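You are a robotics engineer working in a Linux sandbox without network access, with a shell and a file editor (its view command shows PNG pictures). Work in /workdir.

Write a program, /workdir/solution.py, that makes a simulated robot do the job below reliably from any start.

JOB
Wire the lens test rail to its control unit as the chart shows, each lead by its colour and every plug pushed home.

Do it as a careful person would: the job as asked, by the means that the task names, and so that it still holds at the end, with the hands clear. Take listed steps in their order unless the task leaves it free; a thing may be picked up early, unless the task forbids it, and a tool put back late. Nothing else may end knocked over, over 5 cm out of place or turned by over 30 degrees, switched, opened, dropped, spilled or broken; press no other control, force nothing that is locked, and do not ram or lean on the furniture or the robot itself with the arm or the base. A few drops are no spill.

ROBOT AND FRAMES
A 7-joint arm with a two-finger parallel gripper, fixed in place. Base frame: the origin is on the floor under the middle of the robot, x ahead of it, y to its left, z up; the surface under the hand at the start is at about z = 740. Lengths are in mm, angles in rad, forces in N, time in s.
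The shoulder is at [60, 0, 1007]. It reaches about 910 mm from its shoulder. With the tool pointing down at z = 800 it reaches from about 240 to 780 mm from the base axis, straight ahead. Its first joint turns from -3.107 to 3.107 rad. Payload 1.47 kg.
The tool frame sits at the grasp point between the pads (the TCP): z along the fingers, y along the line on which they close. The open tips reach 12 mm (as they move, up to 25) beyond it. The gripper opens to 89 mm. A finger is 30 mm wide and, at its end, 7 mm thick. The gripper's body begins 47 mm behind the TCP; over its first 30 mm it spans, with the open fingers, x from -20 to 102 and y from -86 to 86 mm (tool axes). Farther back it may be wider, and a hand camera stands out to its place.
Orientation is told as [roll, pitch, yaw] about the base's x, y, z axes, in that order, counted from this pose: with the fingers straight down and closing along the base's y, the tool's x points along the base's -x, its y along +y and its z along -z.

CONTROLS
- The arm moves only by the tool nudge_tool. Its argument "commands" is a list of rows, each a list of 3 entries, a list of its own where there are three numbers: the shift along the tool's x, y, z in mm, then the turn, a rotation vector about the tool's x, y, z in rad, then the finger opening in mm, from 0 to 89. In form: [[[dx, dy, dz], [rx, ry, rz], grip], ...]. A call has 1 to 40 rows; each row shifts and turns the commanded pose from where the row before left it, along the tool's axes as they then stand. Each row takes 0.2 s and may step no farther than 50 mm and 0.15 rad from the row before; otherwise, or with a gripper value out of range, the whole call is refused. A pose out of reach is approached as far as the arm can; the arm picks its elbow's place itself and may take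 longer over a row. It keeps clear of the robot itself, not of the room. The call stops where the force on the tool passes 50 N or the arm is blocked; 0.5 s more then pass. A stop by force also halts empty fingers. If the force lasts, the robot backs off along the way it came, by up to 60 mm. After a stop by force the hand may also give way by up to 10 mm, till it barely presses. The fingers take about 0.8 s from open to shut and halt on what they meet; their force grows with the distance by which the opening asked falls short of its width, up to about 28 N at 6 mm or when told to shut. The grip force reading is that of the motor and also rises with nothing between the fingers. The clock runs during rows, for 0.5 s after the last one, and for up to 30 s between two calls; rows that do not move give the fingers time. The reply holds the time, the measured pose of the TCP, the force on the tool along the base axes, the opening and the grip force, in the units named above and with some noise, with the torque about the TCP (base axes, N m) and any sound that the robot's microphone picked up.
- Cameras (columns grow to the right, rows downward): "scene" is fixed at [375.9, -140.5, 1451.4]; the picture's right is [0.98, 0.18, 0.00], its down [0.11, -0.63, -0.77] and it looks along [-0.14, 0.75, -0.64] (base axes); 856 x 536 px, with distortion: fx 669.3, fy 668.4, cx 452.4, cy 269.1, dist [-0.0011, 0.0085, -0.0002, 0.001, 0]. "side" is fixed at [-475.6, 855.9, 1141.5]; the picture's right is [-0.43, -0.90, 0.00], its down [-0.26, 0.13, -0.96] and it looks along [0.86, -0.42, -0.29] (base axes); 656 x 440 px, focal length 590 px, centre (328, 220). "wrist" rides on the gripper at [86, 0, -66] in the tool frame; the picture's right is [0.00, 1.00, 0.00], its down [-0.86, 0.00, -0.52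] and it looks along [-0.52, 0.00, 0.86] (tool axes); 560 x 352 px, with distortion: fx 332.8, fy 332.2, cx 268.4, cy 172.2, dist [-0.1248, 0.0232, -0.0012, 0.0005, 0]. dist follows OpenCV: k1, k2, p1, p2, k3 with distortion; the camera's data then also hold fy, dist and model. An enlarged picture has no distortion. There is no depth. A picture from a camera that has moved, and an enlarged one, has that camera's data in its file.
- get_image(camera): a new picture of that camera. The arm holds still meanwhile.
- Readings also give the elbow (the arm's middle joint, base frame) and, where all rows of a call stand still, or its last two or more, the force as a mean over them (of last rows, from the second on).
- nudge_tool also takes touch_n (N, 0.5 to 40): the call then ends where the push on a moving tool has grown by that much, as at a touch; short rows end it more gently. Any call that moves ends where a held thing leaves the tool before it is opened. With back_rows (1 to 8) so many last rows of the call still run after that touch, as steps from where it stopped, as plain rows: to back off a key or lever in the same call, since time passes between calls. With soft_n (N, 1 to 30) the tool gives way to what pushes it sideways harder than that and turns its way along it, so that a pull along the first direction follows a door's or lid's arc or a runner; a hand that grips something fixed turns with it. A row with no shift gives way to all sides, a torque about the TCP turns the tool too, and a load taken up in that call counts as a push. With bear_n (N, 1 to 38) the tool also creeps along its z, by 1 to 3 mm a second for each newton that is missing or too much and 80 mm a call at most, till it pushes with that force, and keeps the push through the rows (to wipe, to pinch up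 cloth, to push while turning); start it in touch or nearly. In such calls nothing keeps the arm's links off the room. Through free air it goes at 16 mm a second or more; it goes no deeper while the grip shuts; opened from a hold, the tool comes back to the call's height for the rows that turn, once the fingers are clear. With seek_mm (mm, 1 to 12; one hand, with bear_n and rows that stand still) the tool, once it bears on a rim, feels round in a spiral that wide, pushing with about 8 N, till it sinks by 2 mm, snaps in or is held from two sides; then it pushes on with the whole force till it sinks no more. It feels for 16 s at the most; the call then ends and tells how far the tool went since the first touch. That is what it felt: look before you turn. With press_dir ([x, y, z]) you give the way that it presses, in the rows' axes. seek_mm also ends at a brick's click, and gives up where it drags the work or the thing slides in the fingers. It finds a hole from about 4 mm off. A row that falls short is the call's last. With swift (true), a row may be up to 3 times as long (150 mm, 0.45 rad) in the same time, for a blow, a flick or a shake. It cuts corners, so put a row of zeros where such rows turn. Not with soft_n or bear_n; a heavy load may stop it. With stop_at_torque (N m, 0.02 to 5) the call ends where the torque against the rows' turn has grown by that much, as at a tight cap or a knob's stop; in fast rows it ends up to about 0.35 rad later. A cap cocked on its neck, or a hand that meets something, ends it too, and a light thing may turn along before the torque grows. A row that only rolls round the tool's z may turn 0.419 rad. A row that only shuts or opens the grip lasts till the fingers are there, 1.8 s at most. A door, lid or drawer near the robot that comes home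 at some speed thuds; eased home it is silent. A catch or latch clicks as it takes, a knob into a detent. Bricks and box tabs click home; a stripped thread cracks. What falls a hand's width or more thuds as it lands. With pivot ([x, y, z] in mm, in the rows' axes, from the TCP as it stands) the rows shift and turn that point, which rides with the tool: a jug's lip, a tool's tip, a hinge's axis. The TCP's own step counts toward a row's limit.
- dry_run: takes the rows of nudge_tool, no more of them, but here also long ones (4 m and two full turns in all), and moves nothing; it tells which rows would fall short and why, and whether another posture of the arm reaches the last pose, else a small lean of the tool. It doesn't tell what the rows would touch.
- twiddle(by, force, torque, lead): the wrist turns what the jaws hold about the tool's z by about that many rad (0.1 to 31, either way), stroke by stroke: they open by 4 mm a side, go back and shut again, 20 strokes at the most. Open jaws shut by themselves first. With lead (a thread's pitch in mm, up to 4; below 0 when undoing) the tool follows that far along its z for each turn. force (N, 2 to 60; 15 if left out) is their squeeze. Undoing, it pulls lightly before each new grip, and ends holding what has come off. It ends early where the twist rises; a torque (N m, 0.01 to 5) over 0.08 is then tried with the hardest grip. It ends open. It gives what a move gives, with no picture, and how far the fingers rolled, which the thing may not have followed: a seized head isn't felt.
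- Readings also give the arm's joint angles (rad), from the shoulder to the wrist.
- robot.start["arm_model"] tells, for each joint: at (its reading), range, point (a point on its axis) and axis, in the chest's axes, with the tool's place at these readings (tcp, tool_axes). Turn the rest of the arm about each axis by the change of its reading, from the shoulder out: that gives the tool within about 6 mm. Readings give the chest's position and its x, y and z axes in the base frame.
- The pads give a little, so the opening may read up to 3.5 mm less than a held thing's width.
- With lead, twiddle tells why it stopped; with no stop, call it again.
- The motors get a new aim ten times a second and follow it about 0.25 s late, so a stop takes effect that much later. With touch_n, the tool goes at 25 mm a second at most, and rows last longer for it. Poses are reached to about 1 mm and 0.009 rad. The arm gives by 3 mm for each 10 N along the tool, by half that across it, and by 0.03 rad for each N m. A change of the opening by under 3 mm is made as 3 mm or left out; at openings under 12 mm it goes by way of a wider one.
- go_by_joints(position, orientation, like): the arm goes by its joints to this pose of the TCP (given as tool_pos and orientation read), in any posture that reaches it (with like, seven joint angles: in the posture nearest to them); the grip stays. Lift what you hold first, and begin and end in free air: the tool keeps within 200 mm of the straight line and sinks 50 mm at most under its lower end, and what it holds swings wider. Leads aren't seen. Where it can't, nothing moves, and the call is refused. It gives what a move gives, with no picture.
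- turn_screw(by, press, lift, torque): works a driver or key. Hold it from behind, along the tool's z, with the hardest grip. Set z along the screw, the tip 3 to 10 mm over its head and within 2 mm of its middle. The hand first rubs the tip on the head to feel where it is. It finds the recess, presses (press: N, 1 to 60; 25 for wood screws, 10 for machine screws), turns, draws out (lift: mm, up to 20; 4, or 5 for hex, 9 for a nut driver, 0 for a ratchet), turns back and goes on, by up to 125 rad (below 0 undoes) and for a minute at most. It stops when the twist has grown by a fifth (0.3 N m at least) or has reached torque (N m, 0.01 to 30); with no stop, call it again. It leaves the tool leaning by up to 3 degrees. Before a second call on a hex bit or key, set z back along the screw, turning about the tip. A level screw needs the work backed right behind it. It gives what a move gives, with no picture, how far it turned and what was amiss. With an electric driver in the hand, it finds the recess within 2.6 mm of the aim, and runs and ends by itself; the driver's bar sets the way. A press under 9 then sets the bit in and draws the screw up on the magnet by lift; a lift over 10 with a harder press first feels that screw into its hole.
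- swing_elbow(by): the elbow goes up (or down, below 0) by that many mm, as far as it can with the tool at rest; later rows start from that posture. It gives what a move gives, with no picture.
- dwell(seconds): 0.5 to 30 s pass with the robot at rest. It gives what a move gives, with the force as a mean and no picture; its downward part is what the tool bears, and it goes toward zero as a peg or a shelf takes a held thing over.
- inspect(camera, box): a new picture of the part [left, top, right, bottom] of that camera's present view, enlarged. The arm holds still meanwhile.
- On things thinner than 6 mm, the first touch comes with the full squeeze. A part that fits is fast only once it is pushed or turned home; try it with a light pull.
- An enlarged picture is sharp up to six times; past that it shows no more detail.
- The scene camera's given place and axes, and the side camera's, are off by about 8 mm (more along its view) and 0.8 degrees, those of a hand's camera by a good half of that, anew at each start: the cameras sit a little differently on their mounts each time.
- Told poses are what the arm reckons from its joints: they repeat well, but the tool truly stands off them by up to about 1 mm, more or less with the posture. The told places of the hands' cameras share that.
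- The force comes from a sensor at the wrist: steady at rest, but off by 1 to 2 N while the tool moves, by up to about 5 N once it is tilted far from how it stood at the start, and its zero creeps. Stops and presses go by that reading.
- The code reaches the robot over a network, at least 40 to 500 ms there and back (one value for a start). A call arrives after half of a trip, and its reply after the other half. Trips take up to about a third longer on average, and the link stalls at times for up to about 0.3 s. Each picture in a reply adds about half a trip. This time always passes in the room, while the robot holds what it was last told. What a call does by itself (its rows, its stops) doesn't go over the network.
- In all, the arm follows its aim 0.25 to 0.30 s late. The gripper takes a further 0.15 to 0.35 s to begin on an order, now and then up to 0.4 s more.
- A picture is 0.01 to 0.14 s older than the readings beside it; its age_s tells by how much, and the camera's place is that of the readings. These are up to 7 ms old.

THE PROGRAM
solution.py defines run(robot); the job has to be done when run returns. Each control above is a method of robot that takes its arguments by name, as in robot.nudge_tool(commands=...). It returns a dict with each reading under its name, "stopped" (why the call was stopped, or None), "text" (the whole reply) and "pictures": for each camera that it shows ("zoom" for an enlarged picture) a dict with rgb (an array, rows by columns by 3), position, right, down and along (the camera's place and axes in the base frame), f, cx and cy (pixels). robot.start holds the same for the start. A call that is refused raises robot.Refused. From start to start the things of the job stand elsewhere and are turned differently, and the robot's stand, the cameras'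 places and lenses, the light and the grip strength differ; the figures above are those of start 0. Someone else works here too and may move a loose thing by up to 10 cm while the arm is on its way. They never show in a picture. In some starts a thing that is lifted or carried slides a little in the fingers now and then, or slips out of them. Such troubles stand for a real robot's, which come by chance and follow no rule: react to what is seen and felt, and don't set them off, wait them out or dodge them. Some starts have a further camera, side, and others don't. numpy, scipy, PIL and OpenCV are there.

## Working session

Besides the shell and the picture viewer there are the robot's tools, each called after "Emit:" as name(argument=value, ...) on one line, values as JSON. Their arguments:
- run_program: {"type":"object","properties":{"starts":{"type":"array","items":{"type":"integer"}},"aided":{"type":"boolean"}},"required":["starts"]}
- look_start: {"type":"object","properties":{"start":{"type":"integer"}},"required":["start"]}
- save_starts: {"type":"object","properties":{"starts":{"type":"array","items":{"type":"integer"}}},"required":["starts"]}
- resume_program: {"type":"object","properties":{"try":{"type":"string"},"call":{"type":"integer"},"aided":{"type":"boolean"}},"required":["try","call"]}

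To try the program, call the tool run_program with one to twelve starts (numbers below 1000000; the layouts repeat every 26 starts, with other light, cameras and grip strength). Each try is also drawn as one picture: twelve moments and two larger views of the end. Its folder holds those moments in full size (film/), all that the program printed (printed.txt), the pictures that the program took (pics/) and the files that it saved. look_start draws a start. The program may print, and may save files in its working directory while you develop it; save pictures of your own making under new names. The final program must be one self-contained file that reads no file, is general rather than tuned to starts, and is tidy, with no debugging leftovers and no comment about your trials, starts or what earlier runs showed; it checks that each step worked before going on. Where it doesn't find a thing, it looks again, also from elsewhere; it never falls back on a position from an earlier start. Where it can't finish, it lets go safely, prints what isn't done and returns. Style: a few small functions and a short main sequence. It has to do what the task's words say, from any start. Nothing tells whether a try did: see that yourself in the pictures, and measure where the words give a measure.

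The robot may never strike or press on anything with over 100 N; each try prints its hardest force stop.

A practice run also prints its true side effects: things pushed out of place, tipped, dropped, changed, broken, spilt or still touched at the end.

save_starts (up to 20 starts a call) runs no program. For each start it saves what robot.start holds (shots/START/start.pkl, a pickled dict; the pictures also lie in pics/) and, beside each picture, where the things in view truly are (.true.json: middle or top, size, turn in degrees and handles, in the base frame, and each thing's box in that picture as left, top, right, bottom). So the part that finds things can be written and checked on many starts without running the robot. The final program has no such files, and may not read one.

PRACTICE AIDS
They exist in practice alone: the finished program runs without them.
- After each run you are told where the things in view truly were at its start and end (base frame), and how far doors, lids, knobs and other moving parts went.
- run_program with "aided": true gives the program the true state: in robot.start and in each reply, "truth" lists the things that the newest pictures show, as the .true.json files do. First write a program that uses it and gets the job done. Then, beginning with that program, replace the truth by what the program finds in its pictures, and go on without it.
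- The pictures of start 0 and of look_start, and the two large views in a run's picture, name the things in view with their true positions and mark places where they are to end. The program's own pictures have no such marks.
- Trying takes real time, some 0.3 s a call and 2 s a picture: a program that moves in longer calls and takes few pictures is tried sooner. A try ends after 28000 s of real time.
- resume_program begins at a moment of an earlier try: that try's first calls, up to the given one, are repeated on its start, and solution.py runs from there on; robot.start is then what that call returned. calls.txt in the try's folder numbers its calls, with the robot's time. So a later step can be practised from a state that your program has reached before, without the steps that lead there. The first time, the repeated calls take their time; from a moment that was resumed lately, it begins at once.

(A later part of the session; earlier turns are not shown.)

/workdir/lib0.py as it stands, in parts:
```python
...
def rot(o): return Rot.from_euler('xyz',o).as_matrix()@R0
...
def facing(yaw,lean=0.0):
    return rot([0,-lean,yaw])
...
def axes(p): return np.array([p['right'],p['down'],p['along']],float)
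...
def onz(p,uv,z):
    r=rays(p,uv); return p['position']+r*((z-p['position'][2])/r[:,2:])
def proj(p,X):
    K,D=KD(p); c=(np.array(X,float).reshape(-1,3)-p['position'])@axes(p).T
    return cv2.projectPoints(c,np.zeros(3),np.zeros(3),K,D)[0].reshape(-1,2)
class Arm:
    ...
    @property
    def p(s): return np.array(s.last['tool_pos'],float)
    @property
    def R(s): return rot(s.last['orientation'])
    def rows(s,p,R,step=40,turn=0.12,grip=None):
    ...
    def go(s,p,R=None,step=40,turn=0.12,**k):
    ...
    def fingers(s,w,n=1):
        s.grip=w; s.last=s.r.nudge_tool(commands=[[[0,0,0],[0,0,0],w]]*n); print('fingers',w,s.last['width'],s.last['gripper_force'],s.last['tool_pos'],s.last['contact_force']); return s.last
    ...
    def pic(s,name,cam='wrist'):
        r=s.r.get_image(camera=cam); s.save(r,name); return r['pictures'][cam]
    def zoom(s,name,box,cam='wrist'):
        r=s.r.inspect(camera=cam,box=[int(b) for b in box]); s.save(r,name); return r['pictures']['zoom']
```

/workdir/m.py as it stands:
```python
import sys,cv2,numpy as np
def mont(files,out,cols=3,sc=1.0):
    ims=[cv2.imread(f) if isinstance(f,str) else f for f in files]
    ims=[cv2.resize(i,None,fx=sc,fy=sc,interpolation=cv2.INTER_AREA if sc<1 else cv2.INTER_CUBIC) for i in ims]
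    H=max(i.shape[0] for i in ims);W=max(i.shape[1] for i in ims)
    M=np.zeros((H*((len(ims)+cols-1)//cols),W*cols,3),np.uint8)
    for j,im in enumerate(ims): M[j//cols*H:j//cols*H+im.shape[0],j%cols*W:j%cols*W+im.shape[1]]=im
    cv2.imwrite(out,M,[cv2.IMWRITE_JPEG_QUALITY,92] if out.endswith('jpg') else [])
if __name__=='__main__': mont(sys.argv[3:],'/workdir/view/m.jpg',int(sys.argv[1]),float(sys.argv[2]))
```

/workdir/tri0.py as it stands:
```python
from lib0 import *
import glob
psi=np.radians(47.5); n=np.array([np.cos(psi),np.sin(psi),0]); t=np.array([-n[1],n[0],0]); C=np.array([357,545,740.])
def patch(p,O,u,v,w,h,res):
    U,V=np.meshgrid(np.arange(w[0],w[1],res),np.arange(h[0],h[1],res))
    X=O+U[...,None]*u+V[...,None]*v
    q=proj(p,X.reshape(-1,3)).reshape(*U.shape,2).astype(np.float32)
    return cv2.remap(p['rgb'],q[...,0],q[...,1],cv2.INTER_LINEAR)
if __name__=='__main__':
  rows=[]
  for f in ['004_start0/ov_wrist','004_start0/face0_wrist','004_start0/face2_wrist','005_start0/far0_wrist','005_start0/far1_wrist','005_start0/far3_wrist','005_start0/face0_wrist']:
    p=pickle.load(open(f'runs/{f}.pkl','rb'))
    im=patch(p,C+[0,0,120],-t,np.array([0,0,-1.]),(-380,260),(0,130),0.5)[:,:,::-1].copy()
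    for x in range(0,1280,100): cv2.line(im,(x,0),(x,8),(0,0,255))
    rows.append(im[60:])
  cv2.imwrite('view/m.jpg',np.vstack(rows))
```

View /workdir/view/m.jpg

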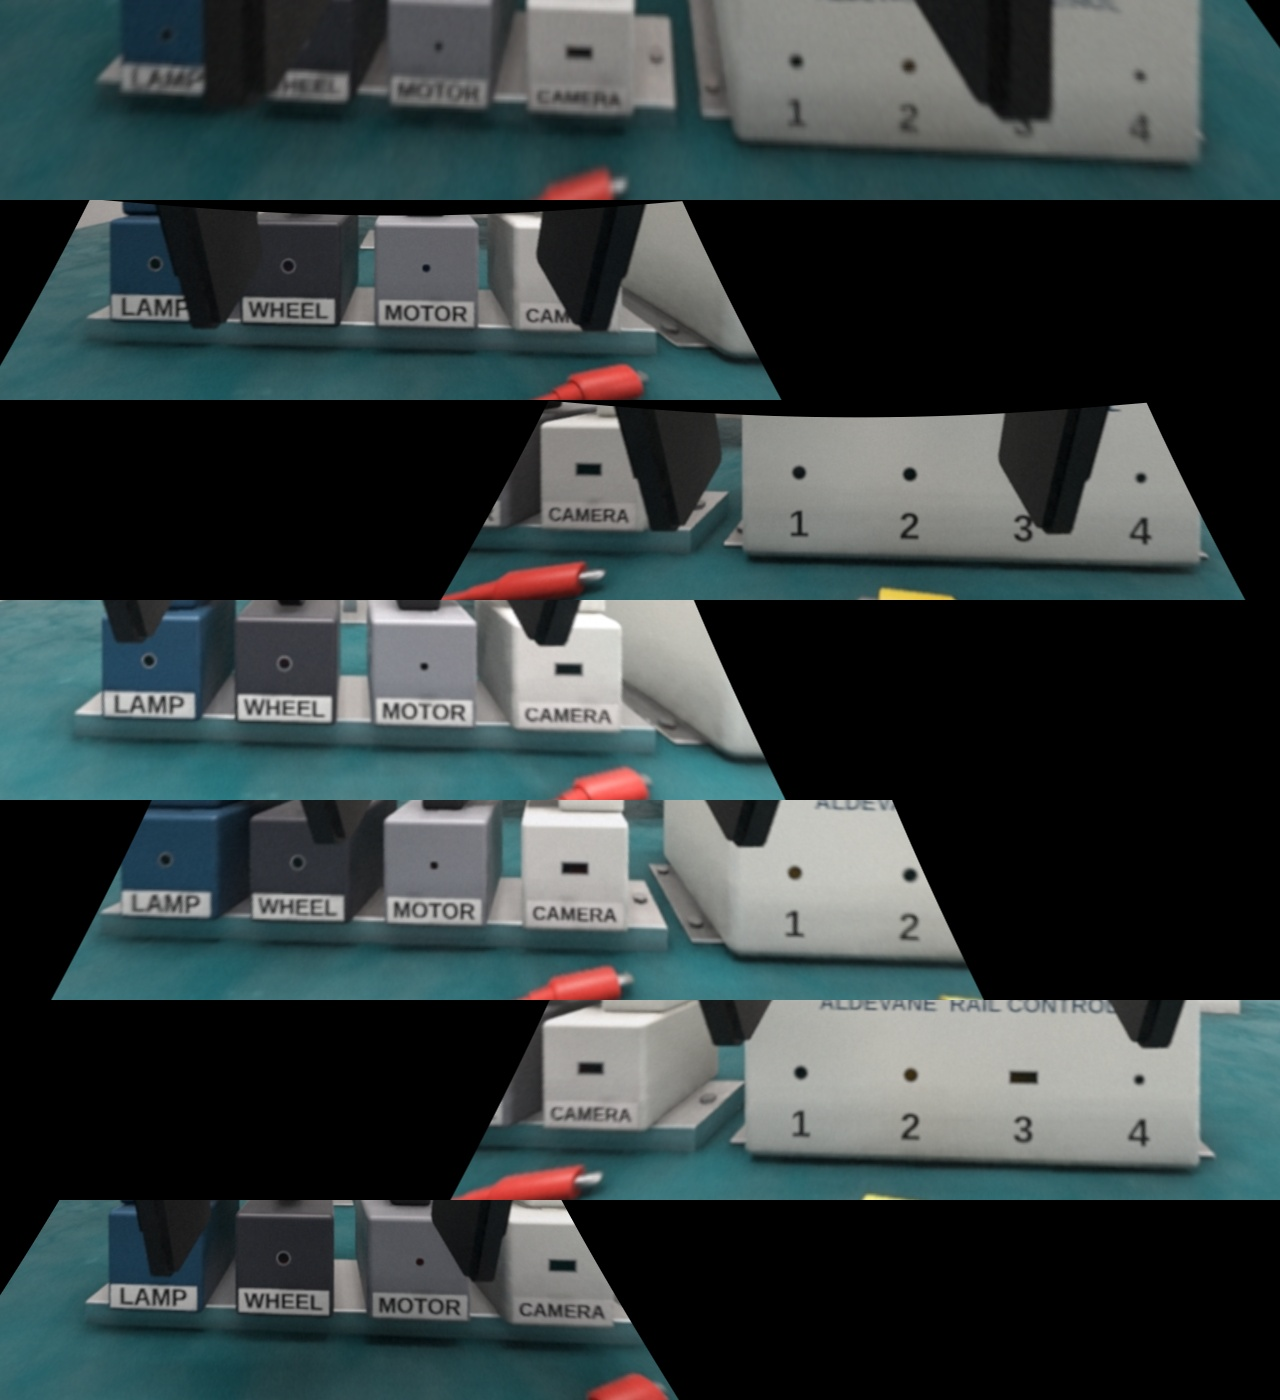

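```bash
cd /workdir; cat > tri1.py <<'E'
from tri0 import *
from scipy.optimize import least_squares
F=['004_start0/ov_wrist','004_start0/face0_wrist','004_start0/face2_wrist','005_start0/far0_wrist','005_start0/far1_wrist','005_start0/far3_wrist','005_start0/face0_wrist']
clicks=[{0:(166,34),2:(438,46),3:(579,52),4:(796,61),5:(909,66),7:(1140,75)},{0:(155,263),1:(288,266),2:(426,268)},{3:(588,469),4:(799,472),5:(910,474),7:(1141,478)},{0:(149,660),1:(284,663),2:(424,666),3:(568,669)},{0:(165,859),1:(297,862),2:(434,865),3:(575,868),4:(795,873),5:(910,875)},{3:(590,1068),4:(801,1072),5:(911,1075),6:(1023,1077),7:(1139,1079)},{1:(283,1258),2:(420,1262),3:(563,1265)}]
obs=[]
for i,(f,c) in enumerate(zip(F,clicks)):
    p=pickle.load(open(f'runs/{f}.pkl','rb'))
    for k,(x,y) in c.items():
        X=C+[0,0,120]-t*(x*.5-380)-np.array([0,0,1.])*((y-200*i+60)*.5)
        obs.append((k,p,proj(p,X)[0]))
def corr(p,h):
    A=axes(p); q=dict(p); q['position']=p['position']+h[:3]@A; B=Rot.from_rotvec(h[3:]).as_matrix()@A
    q['right'],q['down'],q['along']=B; return q
def solve(obs,X0):
    def res(x):
        X=x[6:].reshape(8,3)
        return np.r_[np.concatenate([(proj(corr(p,x[:6]),X[k])[0]-uv)*np.linalg.norm(X[k]-p['position'])/p['f']/0.2 for k,p,uv in obs]),x[:3]/3,x[3:6]/.005]
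    r=least_squares(res,np.r_[np.zeros(6),X0.ravel()],loss='soft_l1')
    print('rms mm',np.sqrt(np.mean(r.fun[:-6]**2))*.2,'h',r.x[:6].round(4),len(obs))
    X=r.x[6:].reshape(8,3)
    d=X[7]-X[4]; d[2]=0; d/=np.linalg.norm(d); nn=np.cross([0,0,1],d)
    print(np.degrees(np.arctan2(nn[1],nn[0]))); print(np.c_[X,(X-X[4])@d,(X-X[4])@nn].round(2))
    return r.x[:6],X,d
h,X,d=solve(obs,np.array([C+[0,0,45]+t*u for u in (290,230,160,90,-20,-75,-130,-190)]))
SZ=[(2.9,2.9),(2.9,2.9),(1.9,1.9),(6.2,2.4),(2.9,2.9),(2.9,2.9),(6.2,2.4),(1.9,1.9)]
def detect(p,X,k,rng=2):
    res=.1; w=10
    im=patch(p,X,d,np.array([0,0,-1.]),(-w,w+.01),(-w,w+.01),res); g=np.log(im.astype(np.float32).mean(2)+10)
    U,V=np.meshgrid(*[np.arange(-w+rng,w-rng+.01,res)]*2); a,b=SZ[k]
    s=np.hypot(U,V)-a if a==b else np.maximum(abs(U)-a,abs(V)-b)
    i=((s<-.1)&(s>-.8)).astype(np.float32); o=((s>0.1)&(s<.7)).astype(np.float32)
    m=cv2.matchTemplate(g,o/o.sum()-i/i.sum(),cv2.TM_CCORR); y,x=np.unravel_index(m.argmax(),m.shape)
    return X+d*(x*res-rng)-np.array([0,0,1])*(y*res-rng),m.max(),im
for it in range(2):
  obs=[];ims=[]
  for f in sorted(glob.glob('runs/00[45]_start0/*.pkl')):
    p=pickle.load(open(f,'rb'))
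    if np.linalg.norm(p['position']-[300,450,900])>400: continue
    q=corr(p,h)
    for k in range(8):
        uv=proj(q,X[k])[0]; c=(X[k]-q['position'])@axes(q).T
        if not(c[2]>0 and abs(c[0]/c[2])<1 and 15<uv[0]<545 and 15<uv[1]<335) or c[2]>260: continue
        Y,s,im=detect(q,X[k],k)
        if s>.35 and np.linalg.norm(Y-X[k])<1.8:
            obs.append((k,p,proj(q,Y)[0]))
            if p['f']>1000: ims.append(im[:,:,::-1])
  h,X,d=solve(obs,X)
from m import mont
mont(ims,'view/m.jpg',5,1.5)
E
python3 tri1.py
```

```text
rms mm 0.16275944232090436 h [-5.0330e-01  5.6460e-01  4.4705e+00 -6.0000e-03 -2.7000e-03  2.7000e-03] 31
45.32206943122537
[[ 1.3944e+02  7.7200e+02  7.8979e+02 -3.3306e+02  1.0700e+00]
 [ 1.9170e+02  7.2002e+02  7.8947e+02 -2.5934e+02  8.5000e-01]
 [ 2.4435e+02  6.6765e+02  7.8930e+02 -1.8509e+02  6.3000e-01]
 [ 2.9667e+02  6.1521e+02  7.8948e+02 -1.1100e+02  1.3000e-01]
 [ 3.7552e+02  5.3707e+02  7.8931e+02  0.0000e+00  0.0000e+00]
 [ 4.1536e+02  4.9748e+02  7.8919e+02  5.6160e+01 -1.3000e-01]
 [ 4.5342e+02  4.5690e+02  7.8989e+02  1.1176e+02 -2.2300e+00]
 [ 4.9540e+02  4.1852e+02  7.8889e+02  1.6860e+02  0.0000e+00]]
rms mm 0.16701973910265447 h [ 1.5200e-02 -6.4830e-01  5.5864e+00 -5.6000e-03 -4.4000e-03  3.1000e-03] 75
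45.19341701452078
[[ 1.3838e+02  7.7222e+02  7.8834e+02 -3.3273e+02 -5.4000e-01]
 [ 1.9089e+02  7.2045e+02  7.8819e+02 -2.5899e+02 -2.7000e-01]
 [ 2.4353e+02  6.6852e+02  7.8788e+02 -1.8505e+02 -2.0000e-02]
 [ 2.9601e+02  6.1632e+02  7.8789e+02 -1.1103e+02 -7.0000e-02]
 [ 3.7483e+02  5.3812e+02  7.8776e+02  0.0000e+00  0.0000e+00]
 [ 4.1471e+02  4.9862e+02  7.8762e+02  5.6140e+01  8.0000e-02]
 [ 4.5446e+02  4.5903e+02  7.8759e+02  1.1223e+02  0.0000e+00]
 [ 4.9437e+02  4.1939e+02  7.8747e+02  1.6848e+02  0.0000e+00]]
rms mm 0.1640656801542295 h [ 3.4100e-02 -4.7010e-01  5.4853e+00 -6.1000e-03 -4.2000e-03  3.0000e-03] 75
45.18394867875216
[[ 1.3836e+02  7.7180e+02  7.8857e+02 -3.3247e+02 -9.1000e-01]
 [ 1.9093e+02  7.2046e+02  7.8827e+02 -2.5900e+02 -2.8000e-01]
 [ 2.4355e+02  6.6850e+02  7.8799e+02 -1.8504e+02 -5.0000e-02]
 [ 2.9603e+02  6.1630e+02  7.8799e+02 -1.1102e+02 -9.0000e-02]
 [ 3.7485e+02  5.3811e+02  7.8786e+02  0.0000e+00  0.0000e+00]
 [ 4.1469e+02  4.9858e+02  7.8774e+02  5.6130e+01  4.0000e-02]
 [ 4.5461e+02  4.5901e+02  7.8762e+02  1.1234e+02  1.0000e-01]
 [ 4.9433e+02  4.1939e+02  7.8757e+02  1.6844e+02  0.0000e+00]]
```

View /workdir/view/m.jpg

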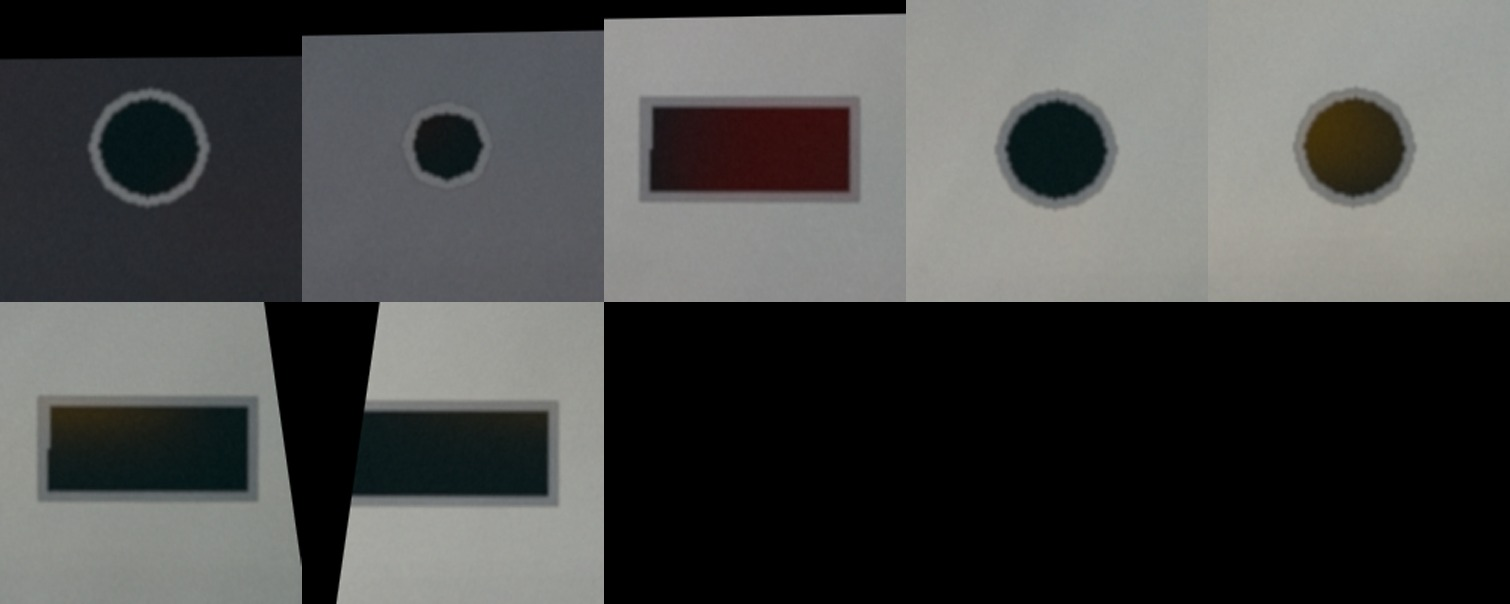

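```bash
cd /workdir; cat > kin.py <<'E'
from lib0 import *
from scipy.optimize import least_squares
st=pickle.load(open('shots/0/start.pkl','rb')); M=st['arm_model']
chest=np.array(st['chest position'])
def fk(q,full=False):
    R=np.eye(3); T=np.zeros(3); pts=[]
    for a,p,d in zip(M['axis'],M['point'],np.array(q)-M['at']):
        pts.append(R@p+T+chest)
        r=Rot.from_rotvec(np.array(a)*d).as_matrix(); T=T+R@(p-r@p); R=R@r
    return (R@M['tcp']+T+chest,R@np.array(M['tool_axes']).T)+((pts,) if full else ())
def ik(p,R,q0,j7):
    def res(q):
        P,Q=fk(np.r_[q,j7]); return np.r_[P-p,300*Rot.from_matrix(Q@R.T).as_rotvec()]
    r=least_squares(res,q0[:6]); return np.r_[r.x,j7],np.linalg.norm(r.fun)
if __name__=='__main__':
  print(fk([1.07, 0.353, -0.075, 2.073, -0.031, 0.475, -2.934])[0])
  psi=np.radians(45.2); n=np.array([np.cos(psi),np.sin(psi),0]); d=np.array([n[1],-n[0],0]); P1=np.array([374.8,538.1,788])
  for u in (-333,-259,-185,-111,0,56,168):
    p=P1+d*u-n*20+[0,0,22]; az=np.arctan2(p[1],p[0]-60); j=az-psi-np.pi
    for sgn in (-1,1):
        j0=j if sgn<0 else j+2*np.pi
        q=np.array([az,.5,0,1.8,0,.8,j0])
        for jj in np.linspace(j0,np.clip(j0,-2.95,2.95),12): q,e=ik(p,facing(psi),q,jj)
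        print(u,sgn,round(j0,2),q.round(2),round(e,2),np.round(fk(q,True)[2][3]))
E
python3 kin.py
```

```text
[371.21829602 473.53784731 835.38688803]
-333 -1 -2.44 [ 1.49  1.33  0.    0.4  -0.    1.35 -2.44] 29.38 [  85.  296. 1027.]
-333 1 3.84 [ 2.11  1.41 -1.43  1.26  1.57  1.38  2.95] 121.69 [ -45.  276. 1046.]
-259 -1 -2.52 [ 1.41  1.16  0.    0.69 -0.    1.29 -2.52] 0.0 [ 107.  286. 1077.]
-259 1 3.76 [ 2.09  1.45 -1.53  1.31  1.57  1.49  2.95] 83.93 [ -39.  279. 1039.]
-185 -1 -2.61 [ 1.32  0.89  0.    1.17 -0.    1.08 -2.61] 0.0 [ 125.  253. 1150.]
-185 1 3.67 [ 2.05  1.5  -1.6   1.35  1.57  1.59  2.95] 46.43 [ -28.  283. 1030.]
-111 -1 -2.71 [ 1.22  0.75  0.    1.41 -0.    0.97 -2.71] 0.0 [ 143.  224. 1185.]
-111 1 3.57 [ 1.99  1.54 -1.66  1.37  1.57  1.66  2.95] 9.48 [ -11.  289. 1021.]
0 -1 -2.88 [ 1.05  0.63  0.    1.63 -0.    0.88 -2.88] 0.0 [ 167.  186. 1214.]
0 1 3.4 [ 1.75  0.89 -0.94  1.59  0.79  1.09  2.95] 0.0 [  57.  251. 1168.]
56 -1 -2.97 [ 0.92  0.59  0.05  1.69 -0.04  0.86 -2.95] 0.0 [ 183.  165. 1222.]
56 1 3.31 [ 1.56  0.74 -0.75  1.67  0.59  0.97  2.95] 0.0 [  98.  226. 1197.]
168 -1 -3.16 [ 0.38  0.61  0.45  1.73 -0.33  0.88 -2.95] 0.0 [ 244.   99. 1219.]
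168 1 3.12 [ 1.08  0.6  -0.37  1.73  0.27  0.86  2.95] 0.0 [ 173.  172. 1222.]
```

```bash
cd /workdir; cat > e3.py <<'E'
def run(robot):
    a=Arm(robot)
    psi=np.radians(45.2); n=np.array([np.cos(psi),np.sin(psi),0]); d=np.array([n[1],-n[0],0]); P1=np.array([374.8,538.1,740])
    a.go(P1-n*200-d*100+[0,0,230],facing(psi,0.3))
    for i,(u,v,z,l) in enumerate([(-260,-190,150,.75),(-140,-190,150,.75),(60,-170,170,.75),(-220,-60,300,0.),(80,-30,300,0.)]):
        a.go(P1+n*v+d*u+[0,0,z],facing(psi,l)); a.pic(f'fx{i}')
    s=robot.start['pictures']['side']; P=np.array([150,470,900.])
    w=P-s['position']; az=np.arctan2(w[1],w[0]); P[2]=s['position'][2]-150
    uu,v=proj(s,P+[0,0,70])[0]
    for i,(y,g) in enumerate([(az+np.pi/2,13),(az+np.pi/4,13),(az,13),(az,26)]):
        a.grip=g; a.go(P,facing(y)); a.fingers(g); a.zoom(f'gr{i}',[uu-130,v-95,uu+130,v+95],'side')
E
cat lib0.py e3.py > solution.py
```

```text
(no output)
```

Emit:
run_program(starts=[0])

```text
start 0: the program ran to its end; ended at 37 s after 23 calls; force stops 0; side effects: none; picture: runs/006_start0/film.png
truly, at the start (base frame, mm): yellow lead middle [460.0, 331.0, 742.0]; yellow plug middle [348.0, 441.0, 746.0], turned 37.0 degrees; yellow plug middle [386.0, 470.0, 746.0], turned 37.0 degrees; red lead middle [131.0, 649.0, 743.0]; red plug middle [255.0, 551.0, 746.0], turned -125.0 degrees; red plug middle [277.0, 593.0, 746.0], turned -116.0 degrees; white lead middle [346.0, 304.0, 742.0]; white plug middle [216.0, 393.0, 745.0], turned 47.0 degrees; white plug middle [249.0, 428.0, 745.0], turned 47.0 degrees; blue lead middle [74.0, 612.0, 743.0]; blue plug middle [160.0, 476.0, 746.0], turned -138.0 degrees; blue plug middle [196.0, 510.0, 746.0], turned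 -138.0 degrees
truly, at the end (base frame, mm): yellow lead middle [460.0, 331.0, 742.0]; yellow plug middle [348.0, 441.0, 746.0], turned 37.0 degrees; yellow plug middle [386.0, 470.0, 746.0], turned 37.0 degrees; red lead middle [131.0, 649.0, 743.0]; red plug middle [255.0, 551.0, 746.0], turned -125.0 degrees; red plug middle [277.0, 593.0, 746.0], turned -116.0 degrees; white lead middle [346.0, 304.0, 742.0]; white plug middle [216.0, 393.0, 745.0], turned 47.0 degrees; white plug middle [249.0, 428.0, 745.0], turned 47.0 degrees; blue lead middle [74.0, 612.0, 743.0]; blue plug middle [160.0, 476.0, 746.0], turned -138.0 degrees; blue plug middle [196.0, 510.0, 746.0], turned -138.0 degrees
go [162.9 466.6 970. ] -> [162.7, 466.5, 970.4] [-0.004, -0.303, 0.787] [1.422, -0.136, -0.005, 2.26, -0.255, 0.787, -2.349] [-0.4, -0.3, 0.1] 88.7 None [] 2.2
go [ 56.4 586.5 890. ] -> [56.9, 586.5, 890.9] [0.005, -0.744, 0.786] [1.588, 0.29, 0.127, 2.063, -1.199, 0.651, -1.276] [0.2, 0.5, 0.3] 88.7 None [] 4.2
go [141.6 501.9 890. ] -> [140.5, 501.9, 889.7] [-0.002, -0.754, 0.793] [1.454, 0.044, 0.042, 2.389, -1.396, 0.469, -1.213] [0.1, 0.3, 0.7] 88.7 None [] 6.4
go [297.6 375.2 910. ] -> [297.9, 375.8, 909.0] [0.002, -0.749, 0.791] [1.215, -0.213, -0.333, 2.615, -1.752, 0.119, -1.365] [-0.2, 0.2, 0.4] 88.7 None [] 10.0
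go [ 176.4  650.5 1040. ] -> [178.3, 650.7, 1039.1] [0.0, 0.002, 0.785] [1.435, 0.934, -0.188, 0.435, 0.155, 1.782, -2.571] [0.8, -0.1, -0.3] 88.7 None [] 14.8
go [ 410.4  460.4 1040. ] -> [408.5, 461.2, 1040.3] [0.002, 0.0, 0.787] [1.086, 0.365, -0.211, 1.365, 0.077, 1.419, -3.051] [-0.6, -0.2, 0.2] 88.7 None [] 19.0
go [150.  470.  991.5] -> [152.0, 468.7, 992.0] [-0.002, 0.002, 1.017] [1.319, 0.012, 0.058, 1.955, -0.002, 1.176, -2.78] [0.0, 0.0, -0.2] 13.3 None [] 22.9
fingers 13 13.3 0.1 [151.9, 468.8, 992.0] [0.1, -0.2, 0.1]
go [150.  470.  991.5] -> [150.0, 469.8, 990.5] [-0.002, 0.002, 0.237] [1.304, 0.016, 0.079, 1.953, -0.002, 1.175, -1.997] [-0.1, -0.4, 0.1] 13.3 None [] 27.1
fingers 13 13.3 0.1 [150.0, 469.7, 990.5] [0.1, -0.3, 0.3]
go [150.  470.  991.5] -> [149.9, 469.6, 991.0] [0.005, -0.002, -0.558] [1.288, 0.01, 0.096, 1.96, -0.005, 1.168, -1.196] [-0.3, 0.1, -0.1] 13.3 None [] 31.2
fingers 13 13.3 0.1 [149.7, 469.6, 991.3] [0.0, -0.1, 0.1]
go [150.  470.  991.5] -> [150.3, 470.3, 991.4] [0.0, 0.004, -0.557] [1.285, 0.014, 0.094, 1.953, 0.003, 1.173, -1.206] [-0.4, -0.2, 0.3] 26.4 None [] 34.7
fingers 26 26.4 0.1 [150.2, 470.3, 991.4] [-0.1, -0.2, 0.4]
```

```bash
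cd /workdir; cat > shape.py <<'E'
from tri0 import *
from m import mont
def corr(p,h):
    A=axes(p); q=dict(p); q['position']=p['position']+h[:3]@A; B=Rot.from_rotvec(h[3:]).as_matrix()@A
    q['right'],q['down'],q['along']=B; return q
h=np.array([.03,-.47,5.48,-.0061,-.0042,.003])
psi=np.radians(45.2); n=np.array([np.cos(psi),np.sin(psi),0]); d=np.array([n[1],-n[0],0]); P1=np.array([374.8,538.1,740]); Z=np.array([0,0,1.])
def grid(im,x0,y0,res,step,sx=1,sy=1):
    im=im[:,:,::-1].copy()
    for x in range(-1000,1000,step):
        px=int(round((x*sx-x0)/res))
        if 0<=px<im.shape[1]: cv2.line(im,(px,0),(px,im.shape[0]),(0,200,255),1) if x%(step*5)==0 else cv2.line(im,(px,0),(px,6),(0,200,255),1); 
        if 0<=px<im.shape[1] and x%(step*5)==0: cv2.putText(im,str(x),(px+2,18),0,.4,(0,255,255))
        py=int(round((x*sy-y0)/res))
        if 0<=py<im.shape[0]: cv2.line(im,(0,py),(im.shape[1] if x%(step*5)==0 else 6,py),(0,200,255),1)
        if 0<=py<im.shape[0] and x%(step*5)==0: cv2.putText(im,str(x),(8,py-2),0,.4,(0,255,255))
    return im
if __name__=='__main__':
  ims=[]
  for i in (0,2):
    p=corr(pickle.load(open(f'runs/006_start0/fx{i}_wrist.pkl','rb')),h)
    ims.append(grid(patch(p,P1,d,-Z,(-400,240),(-200,10),.75),-400,-200,.75,10,1,-1))
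  for i,z in ((3,125),(4,100)):
    p=corr(pickle.load(open(f'runs/006_start0/fx{i}_wrist.pkl','rb')),h)
    ims.append(grid(patch(p,P1+Z*z,d,-n,(-400,240),(-190,20),.75),-400,-190,.75,10,1,-1))
  mont(ims,'view/m1.jpg',2)
  ims=[]
  for i in (0,2,3):
    p=pickle.load(open(f'runs/006_start0/gr{i}_zoom.pkl','rb')); R=rot(p['orientation'])
    ims.append(grid(patch(p,np.array(p['tool_pos']),R[:,0 if i==0 else 1],R[:,2],(-120,120),(-200,45),.45),-120,-200,.45,10))
  mont(ims,'view/m.jpg',3)
E
python3 shape.py
```

```text
Traceback (most recent call last):
  File "/workdir/shape.py", line 29, in <module>
    p=pickle.load(open(f'runs/006_start0/gr{i}_zoom.pkl','rb')); R=rot(p['orientation'])
                                                                   ~~~^^^^^^^^^^^^^^^^^^
  File "/workdir/lib0.py", line 4, in rot
    def rot(o): return Rot.from_euler('xyz',o).as_matrix()@R0
                       ~~~~~~~~~~~~~~^^^^^^^^^
  File "scipy/spatial/transform/_rotation.pyx", line 1428, in scipy.spatial.transform._rotation.Rotation.from_euler
  File "scipy/spatial/transform/_rotation.pyx", line 541, in scipy.spatial.transform._rotation._format_angles
ValueError: Expected `angles` to be at most 2-dimensional with width equal to number of axes specified, got () for shape
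```

View /workdir/view/m1.jpg

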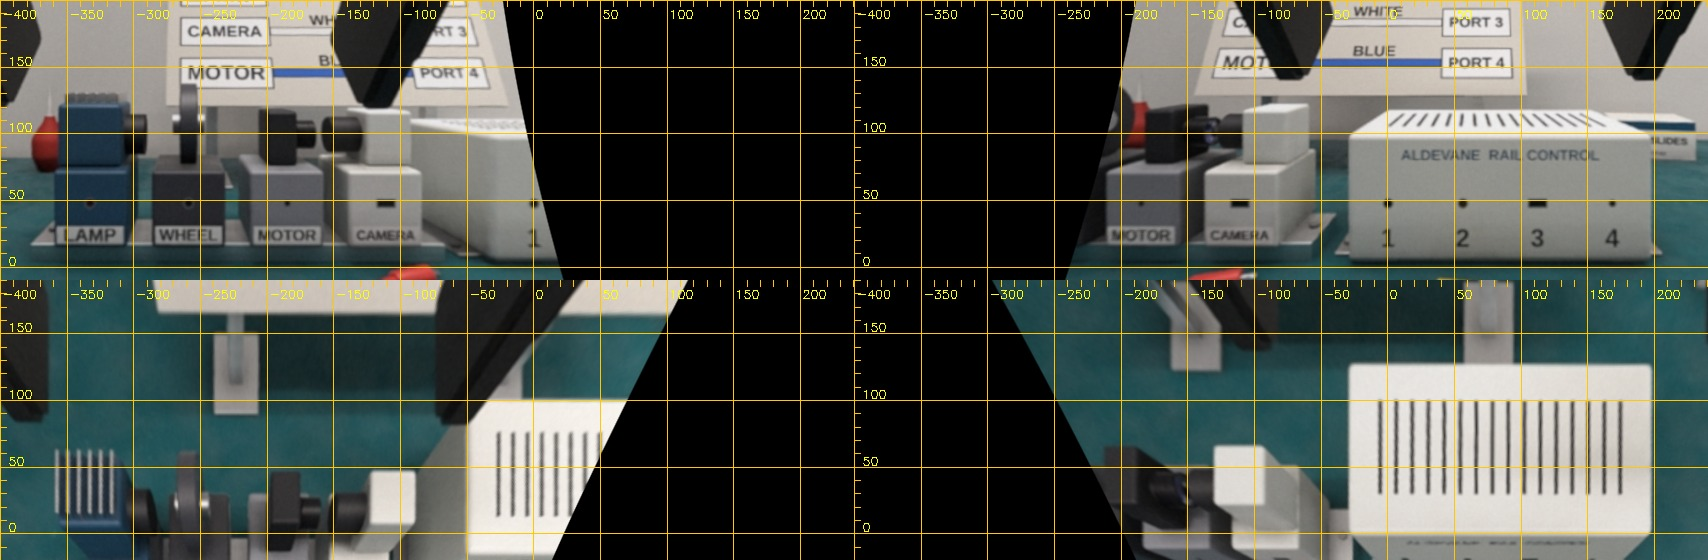

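View /workdir/view/m.jpg

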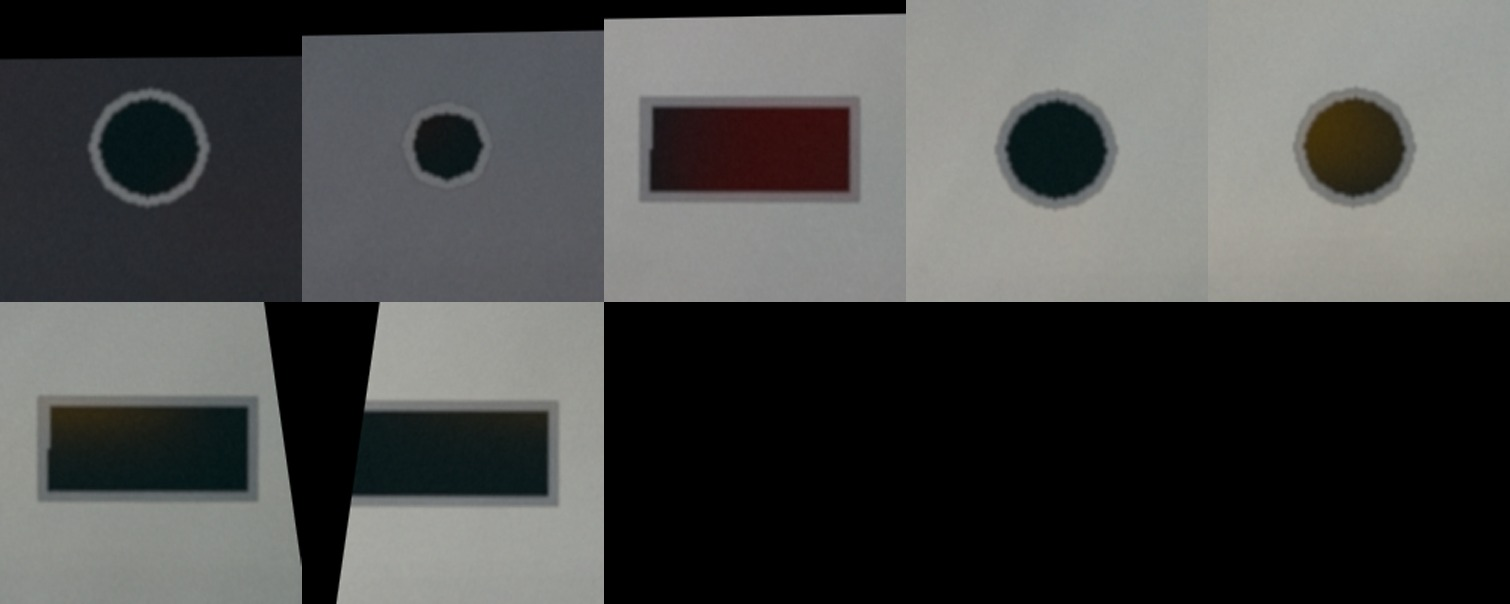

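```bash
cd /workdir; python3 - <<'E'
from shape import *
ims=[]
for i,P,o in ((0,[151.9, 468.8, 992.0],[-0.002, 0.002, 1.017]),(2,[149.7, 469.6, 991.3],[0.005, -0.002, -0.558]),(3,[150.2, 470.3, 991.4],[0.0, 0.004, -0.557])):
    p=pickle.load(open(f'runs/006_start0/gr{i}_zoom.pkl','rb')); R=rot(o)
    ims.append(grid(patch(p,np.array(P),R[:,0 if i==0 else 1],R[:,2],(-120,120),(-200,45),.45),-120,-200,.45,10))
mont(ims,'view/m.jpg',3)
E
```

```text
(no output)
```

View /workdir/view/m.jpg

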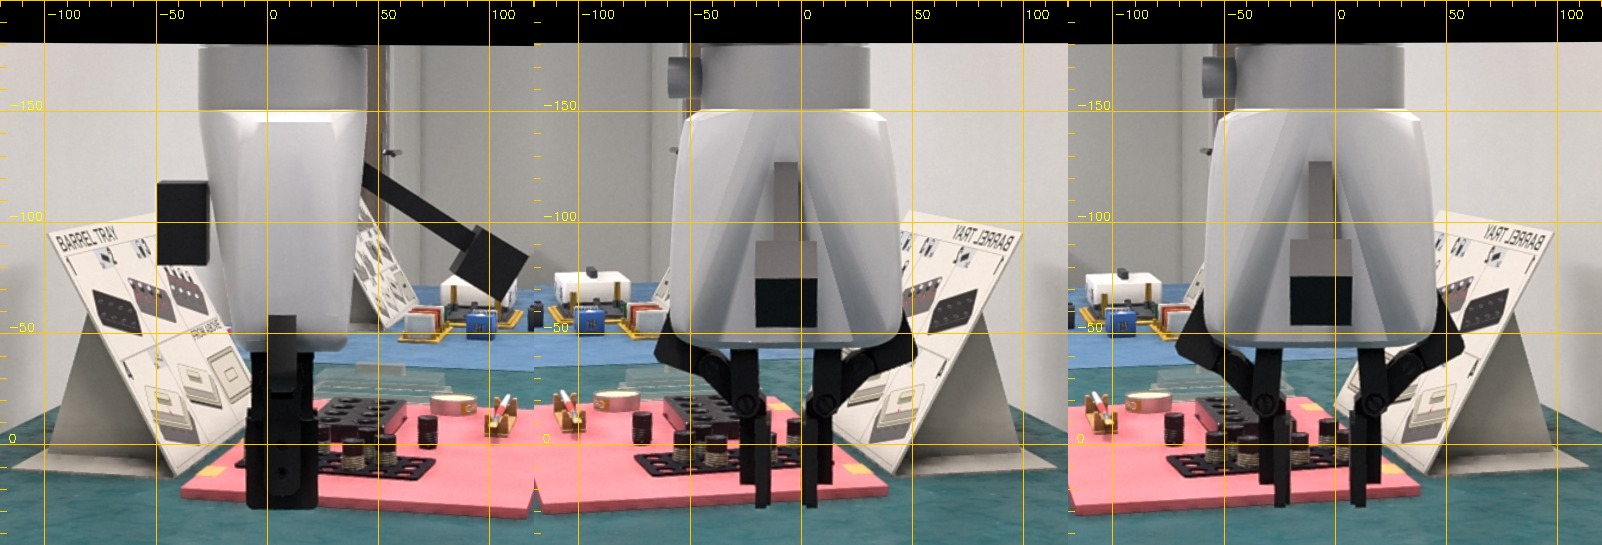

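```bash
cd /workdir; cat > coarse.py <<'E'
from lib0 import *
import json
TABLE=740.
WHITE,GREY,DARK,NAVY,TEAL=(200,200,195),(105,105,115),(50,50,55),(35,70,100),(40,95,100)
# u0,u1,v0,v1,z0,z1,colour
PATCHES=[(-22,190,8,8,98,98,WHITE),(-22,190,122,122,98,98,WHITE),(-22,190,0,0,14,90,WHITE),(-131,-91,0,0,38,68,WHITE),
 (-205,-165,0,0,38,68,GREY),(-279,-239,0,0,38,68,DARK),(-353,-313,0,0,38,68,NAVY),(-353,-313,10,10,80,115,NAVY),(-380,220,-25,-12,0,0,TEAL),(225,240,-10,40,0,0,TEAL),(-410,-400,-10,30,0,0,TEAL)]
def model(step=24):
    P=[];C=[]
    for *b,c in PATCHES:
        g=[np.linspace(b[i],b[i+1],int(np.ceil((b[i+1]-b[i])/step))+1) for i in (0,2,4)]
        X=np.stack(np.meshgrid(*g),-1).reshape(-1,3); P.append(X); C.append(np.tile(c,(len(X),1)))
    return np.vstack(P).astype(np.float32),np.log(np.vstack(C)).astype(np.float32)
def pix(p,X):
    c=(X-p['position'].astype(np.float32))@axes(p).T.astype(np.float32)
    z=np.maximum(c[...,2],1); x=c[...,0]/z; y=c[...,1]/z; r=np.minimum(x*x+y*y,2)
    k=p.get('dist',np.zeros(5)); s=1+r*(k[0]+r*k[1])
    return ((x*s+2*k[2]*x*y+k[3]*(r+2*x*x))*p['f']+p['cx']).astype(np.float32),((y*s+2*k[3]*x*y+k[2]*(r+2*y*y))*p.get('fy',p['f'])+p['cy']).astype(np.float32)
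def coarse(p):
    P,C=model(); C=C-C.mean(0); C/=np.linalg.norm(C)
    L=np.log(cv2.GaussianBlur(p['rgb'].astype(np.float32),(0,0),1.5)+8)
    def score(H):
        out=[]
        for h in np.array_split(H.astype(np.float32),len(H)//4000+1):
            s,c=np.sin(h[:,2:]),np.cos(h[:,2:])
            X=np.stack([h[:,:1]+P[:,0]*s+P[:,1]*c,h[:,1:2]-P[:,0]*c+P[:,1]*s,TABLE+P[:,2]+0*s],-1)
            V=cv2.remap(L,*pix(p,X),cv2.INTER_LINEAR,borderValue=(4,4,4)); V-=V.mean(1,keepdims=True)
            V=V.reshape(len(h),-1); out.append(V@C.ravel()/(np.linalg.norm(V,axis=1)+1))
        return np.concatenate(out)
    g=np.mgrid[-900:901:20,-900:901:20].reshape(2,-1).T.astype(float); r=np.hypot(*g.T); g=g[(r>400)&(r<850)]
    u,v=pix(p,np.c_[g,np.full(len(g),TABLE+48)]); g=g[(u>0)&(v>0)&(u<p['rgb'].shape[1])&(v<p['rgb'].shape[0])]
    H=np.vstack([np.c_[g,np.arctan2(g[:,1],g[:,0])+a] for a in np.arange(-.8,.81,.08)])
    for st in (10,5,2.5,1.2):
        H=H[np.argsort(-score(H))[:12]]
        H=(H[:,None]+np.mgrid[-1:2,-1:2,-1:2].reshape(3,-1).T*[st,st,st/250]).reshape(-1,3)
    s=score(H); return H[s.argmax()],s.max()
if __name__=='__main__':
  out={}
  for s in range(26):
    st=pickle.load(open(f'shots/{s}/start.pkl','rb')); t0=time.time()
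    h,sc=coarse(st['pictures']['scene']); t1=time.time()-t0; h2,sc2=coarse(st['pictures']['side'])
    n=np.array([np.cos(h[2]),np.sin(h[2])]); d=np.array([n[1],-n[0]]); L=h[:2]-333*d-[60,0]
    D={}
    for c in ('scene','wrist','side'):
        for t in json.load(open(f'shots/{s}/pics/000_{c}.true.json'))['things']:
            if 'plug' in t['name']: D[(t['name'],tuple(t['centre']))]=t
    out[s]=h
    print(s,h[:2].round(),round(np.degrees(h[2]),1),round(sc,2),'| side',(h2-h)[:2].round(),round(np.degrees(h2-h)[2],1),round(sc2,2),'lamp r',round(np.linalg.norm(L)),'az',round(np.degrees(np.arctan2(L[1],L[0])-h[2])),' '.join(f"{k[0][0]}{(np.array(k[1][:2])-h[:2])@d:.0f},{(np.array(k[1][:2])-h[:2])@n:.0f}" for k in sorted(D)))
  print(t1); pickle.dump(out,open('fix_coarse.pkl','wb'))
E
python3 coarse.py
```

```text
0 [379. 534.] 46.1 0.87 | side [ 9. -4.] -2.0 0.83 lamp r 769 az 38 b-118,-193 b-115,-144 r-101,-73 r-114,-28 w-20,-214 w-20,-166 y42,-88 y49,-41
1 [412. 511.] 46.0 0.85 | side [-15. -10.] -0.1 0.84 lamp r 751 az 35 b-46,-142 b-46,-94 r-191,-110 r-173,-65 w-63,-231 w-44,-187 y27,-183 y32,-135
2 [331. 496.] 43.3 0.83 | side [5. 2.] 2.4 0.81 lamp r 740 az 43 b-128,-235 b-133,-187 r-137,-96 r-155,-51 w78,-188 w81,-140 y112,-64 y102,-17
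3 [401. 499.] 43.6 0.83 | side [-16.  32.] 1.9 0.84 lamp r 748 az 38 b-252,-183 b-267,-138 r-147,-102 r-159,-55 w-110,-217 w-109,-169 y-32,-119 y-21,-73
4 [421. 494.] 43.4 0.84 | side [22.  4.] 1.6 0.83 lamp r 748 az 36 b-107,-188 b-110,-135 r-171,-130 r-174,-78 w-3,-219 w-17,-173 y-53,-82 y-49,-34
5 [591. 192.] 0.9 0.87 | side [23. 16.] 0.6 0.84 lamp r 743 az 44 b-199,-210 b-188,-165 r-222,-102 r-216,-59 w-53,-219 w-75,-178 y-18,-85 y-13,-37
6 [619. 166.] 1.6 0.86 | side [-22.  12.] -0.9 0.83 lamp r 742 az 41 b-195,-231 b-171,-190 r-115,-123 r-102,-76 w-57,-234 w-59,-186 y-12,-118 y-7,-71
7 [415. 515.] 46.1 0.88 | side [  4. -19.] -1.6 0.84 lamp r 755 az 35 b-88,-219 b-117,-181 r-13,-97 r-3,-50 w2,-228 w-7,-183 y70,-103 y96,-61
8 [445. 480.] 44.9 0.84 | side [14. -9.] 1.6 0.82 lamp r 731 az 33 b-126,-223 b-156,-185 r-118,-101 r-112,-54 w119,-222 w125,-173 y120,-118 y132,-75
9 [571.  81.] -0.2 0.81 | side [-14.  61.] -1.0 0.81 lamp r 659 az 39 b-123,-256 b-130,-208 r-215,-148 r-218,-100 w-53,-234 w-27,-193 y-75,-104 y-57,-60
10 [371. 495.] 45.6 0.82 | side [-23.  -9.] -0.2 0.87 lamp r 732 az 39 b-212,-159 b-205,-111 r-68,-114 r-51,-68 w-1,-248 w5,-200 y90,-121 y80,-74
11 [392. 546.] 43.2 0.83 | side [-12.   3.] 3.1 0.79 lamp r 796 az 39 b-79,-200 b-88,-154 r-70,-88 r-87,-45 w46,-228 w44,-179 y49,-109 y23,-69
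12 [569. 189.] 1.8 0.84 | side [26. 35.] -1.5 0.82 lamp r 721 az 44 b-179,-177 b-197,-132 r-196,-80 r-204,-33 w-69,-172 w-60,-125 y-93,-34 y-96,14
13 [420. 530.] 46.7 0.86 | side [ 10. -21.] -0.6 0.81 lamp r 768 az 35 b-125,-217 b-123,-171 r-45,-255 r-55,-206 w104,-243 w119,-197 y-39,-166 y-18,-122
14 [362. 422.] 46.1 0.82 | side [-28.  19.] -1.6 0.87 lamp r 656 az 38 b-159,-217 b-139,-173 r-91,-111 r-90,-63 w37,-241 w30,-194 y77,-100 y80,-51
15 [604. 156.] 1.7 0.84 | side [-9. -5.] -1.3 0.81 lamp r 724 az 41 b-221,-204 b-215,-156 r-109,-92 r-116,-43 w69,-214 w44,-172 y-29,-128 y-0,-89
16 [382. 471.] 46.4 0.86 | side [28.  5.] -3.1 0.84 lamp r 706 az 37 b-62,-213 b-45,-167 r-109,-121 r-90,-71 w49,-235 w52,-187 y-1,-108 y14,-62
17 [411. 512.] 46.1 0.8 | side [ 6. -6.] -0.6 0.79 lamp r 752 az 35 b-61,-83 b-34,-36 r-116,-111 r-112,-61 w-61,-221 w-34,-182 y65,-133 y47,-89
18 [529. 221.] 0.4 0.81 | side [  4. -20.] -0.7 0.82 lamp r 724 az 49 b-139,-217 b-124,-172 r-135,-51 r-144,-3 w-7,-190 w-1,-143 y20,-61 y28,-13
19 [458. 461.] 44.9 0.83 | side [8. 1.] -0.5 0.81 lamp r 716 az 32 b-152,-208 b-141,-161 r-209,-98 r-197,-51 w108,-195 w111,-147 y-46,-92 y-63,-47
20 [431. 501.] 44.9 0.81 | side [-12.  -3.] 0.7 0.83 lamp r 750 az 35 b-114,-172 b-140,-132 r-99,-80 r-100,-32 w7,-240 w24,-195 y74,-123 y98,-81
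21 [556. 178.] 0.9 0.87 | side [ 13. -40.] -2.3 0.84 lamp r 708 az 45 b-46,-241 b-41,-195 r-179,-87 r-193,-42 w67,-238 w63,-190 y43,-102 y42,-54
22 [332. 424.] 43.7 0.85 | side [-2. 10.] 2.8 0.82 lamp r 666 az 43 b-101,-202 b-126,-162 r-210,-91 r-203,-43 w-4,-198 w-35,-162 y-54,-122 y-64,-72
23 [391. 429.] 44.4 0.82 | side [-9. 41.] 1.2 0.85 lamp r 674 az 37 b-121,-113 b-99,-70 r-202,-107 r-196,-60 w-40,-195 w-31,-148 y-29,-94 y-11,-47
24 [409. 415.] 44.1 0.86 | side [ 6. 22.] 2.0 0.84 lamp r 664 az 36 b-185,-207 b-195,-160 r-163,-65 r-183,-21 w86,-176 w107,-132 y-51,-135 y-49,-87
25 [365. 429.] 46.8 0.85 | side [  2. -20.] -0.3 0.82 lamp r 660 az 38 b-126,-160 b-103,-118 r-175,-81 r-167,-33 w-10,-227 w-16,-179 y140,-182 y146,-108
0.41567349433898926
```

```bash
cd /workdir; python3 - <<'E'
from shape import *
ims=[]
for i,P,y in ((0,[348,441,746.5],127),(1,[216,393,745],137),(2,[160,476,746.5],-48),(3,[255,551,746.5],-35)):
    p=corr(pickle.load(open(f'runs/004_start0/plugz{i}_zoom.pkl','rb')),h); y=np.radians(y); e=np.array([np.cos(y),np.sin(y),0])
    print(np.round(p['position']-P), (p['position']-P)@e)
    im=patch(p,np.array(P,float),e,np.cross(e,Z),(-40,35),(-14,14),.1)[:,:,::-1].copy()
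    for x in range(-40,35):
        cv2.line(im,((x+40)*10,0),((x+40)*10,14 if x%5==0 else 6),(0,200,255))
        if x%5==0: cv2.putText(im,str(x),((x+40)*10-8,28),0,.4,(0,255,255))
    for x in range(-14,14): cv2.line(im,(0,(x+14)*10),(14 if x%5==0 else 6,(x+14)*10),(0,200,255))
    ims.append(im)
mont(ims,'view/m.jpg',2)
E
```

```text
[-61. -69. 145.] -18.204689470252834
[-61. -65. 145.] -0.12075801566506604
[-59. -66. 145.] 9.526795256513397
[-67. -63. 144.] -19.205789262364565
```

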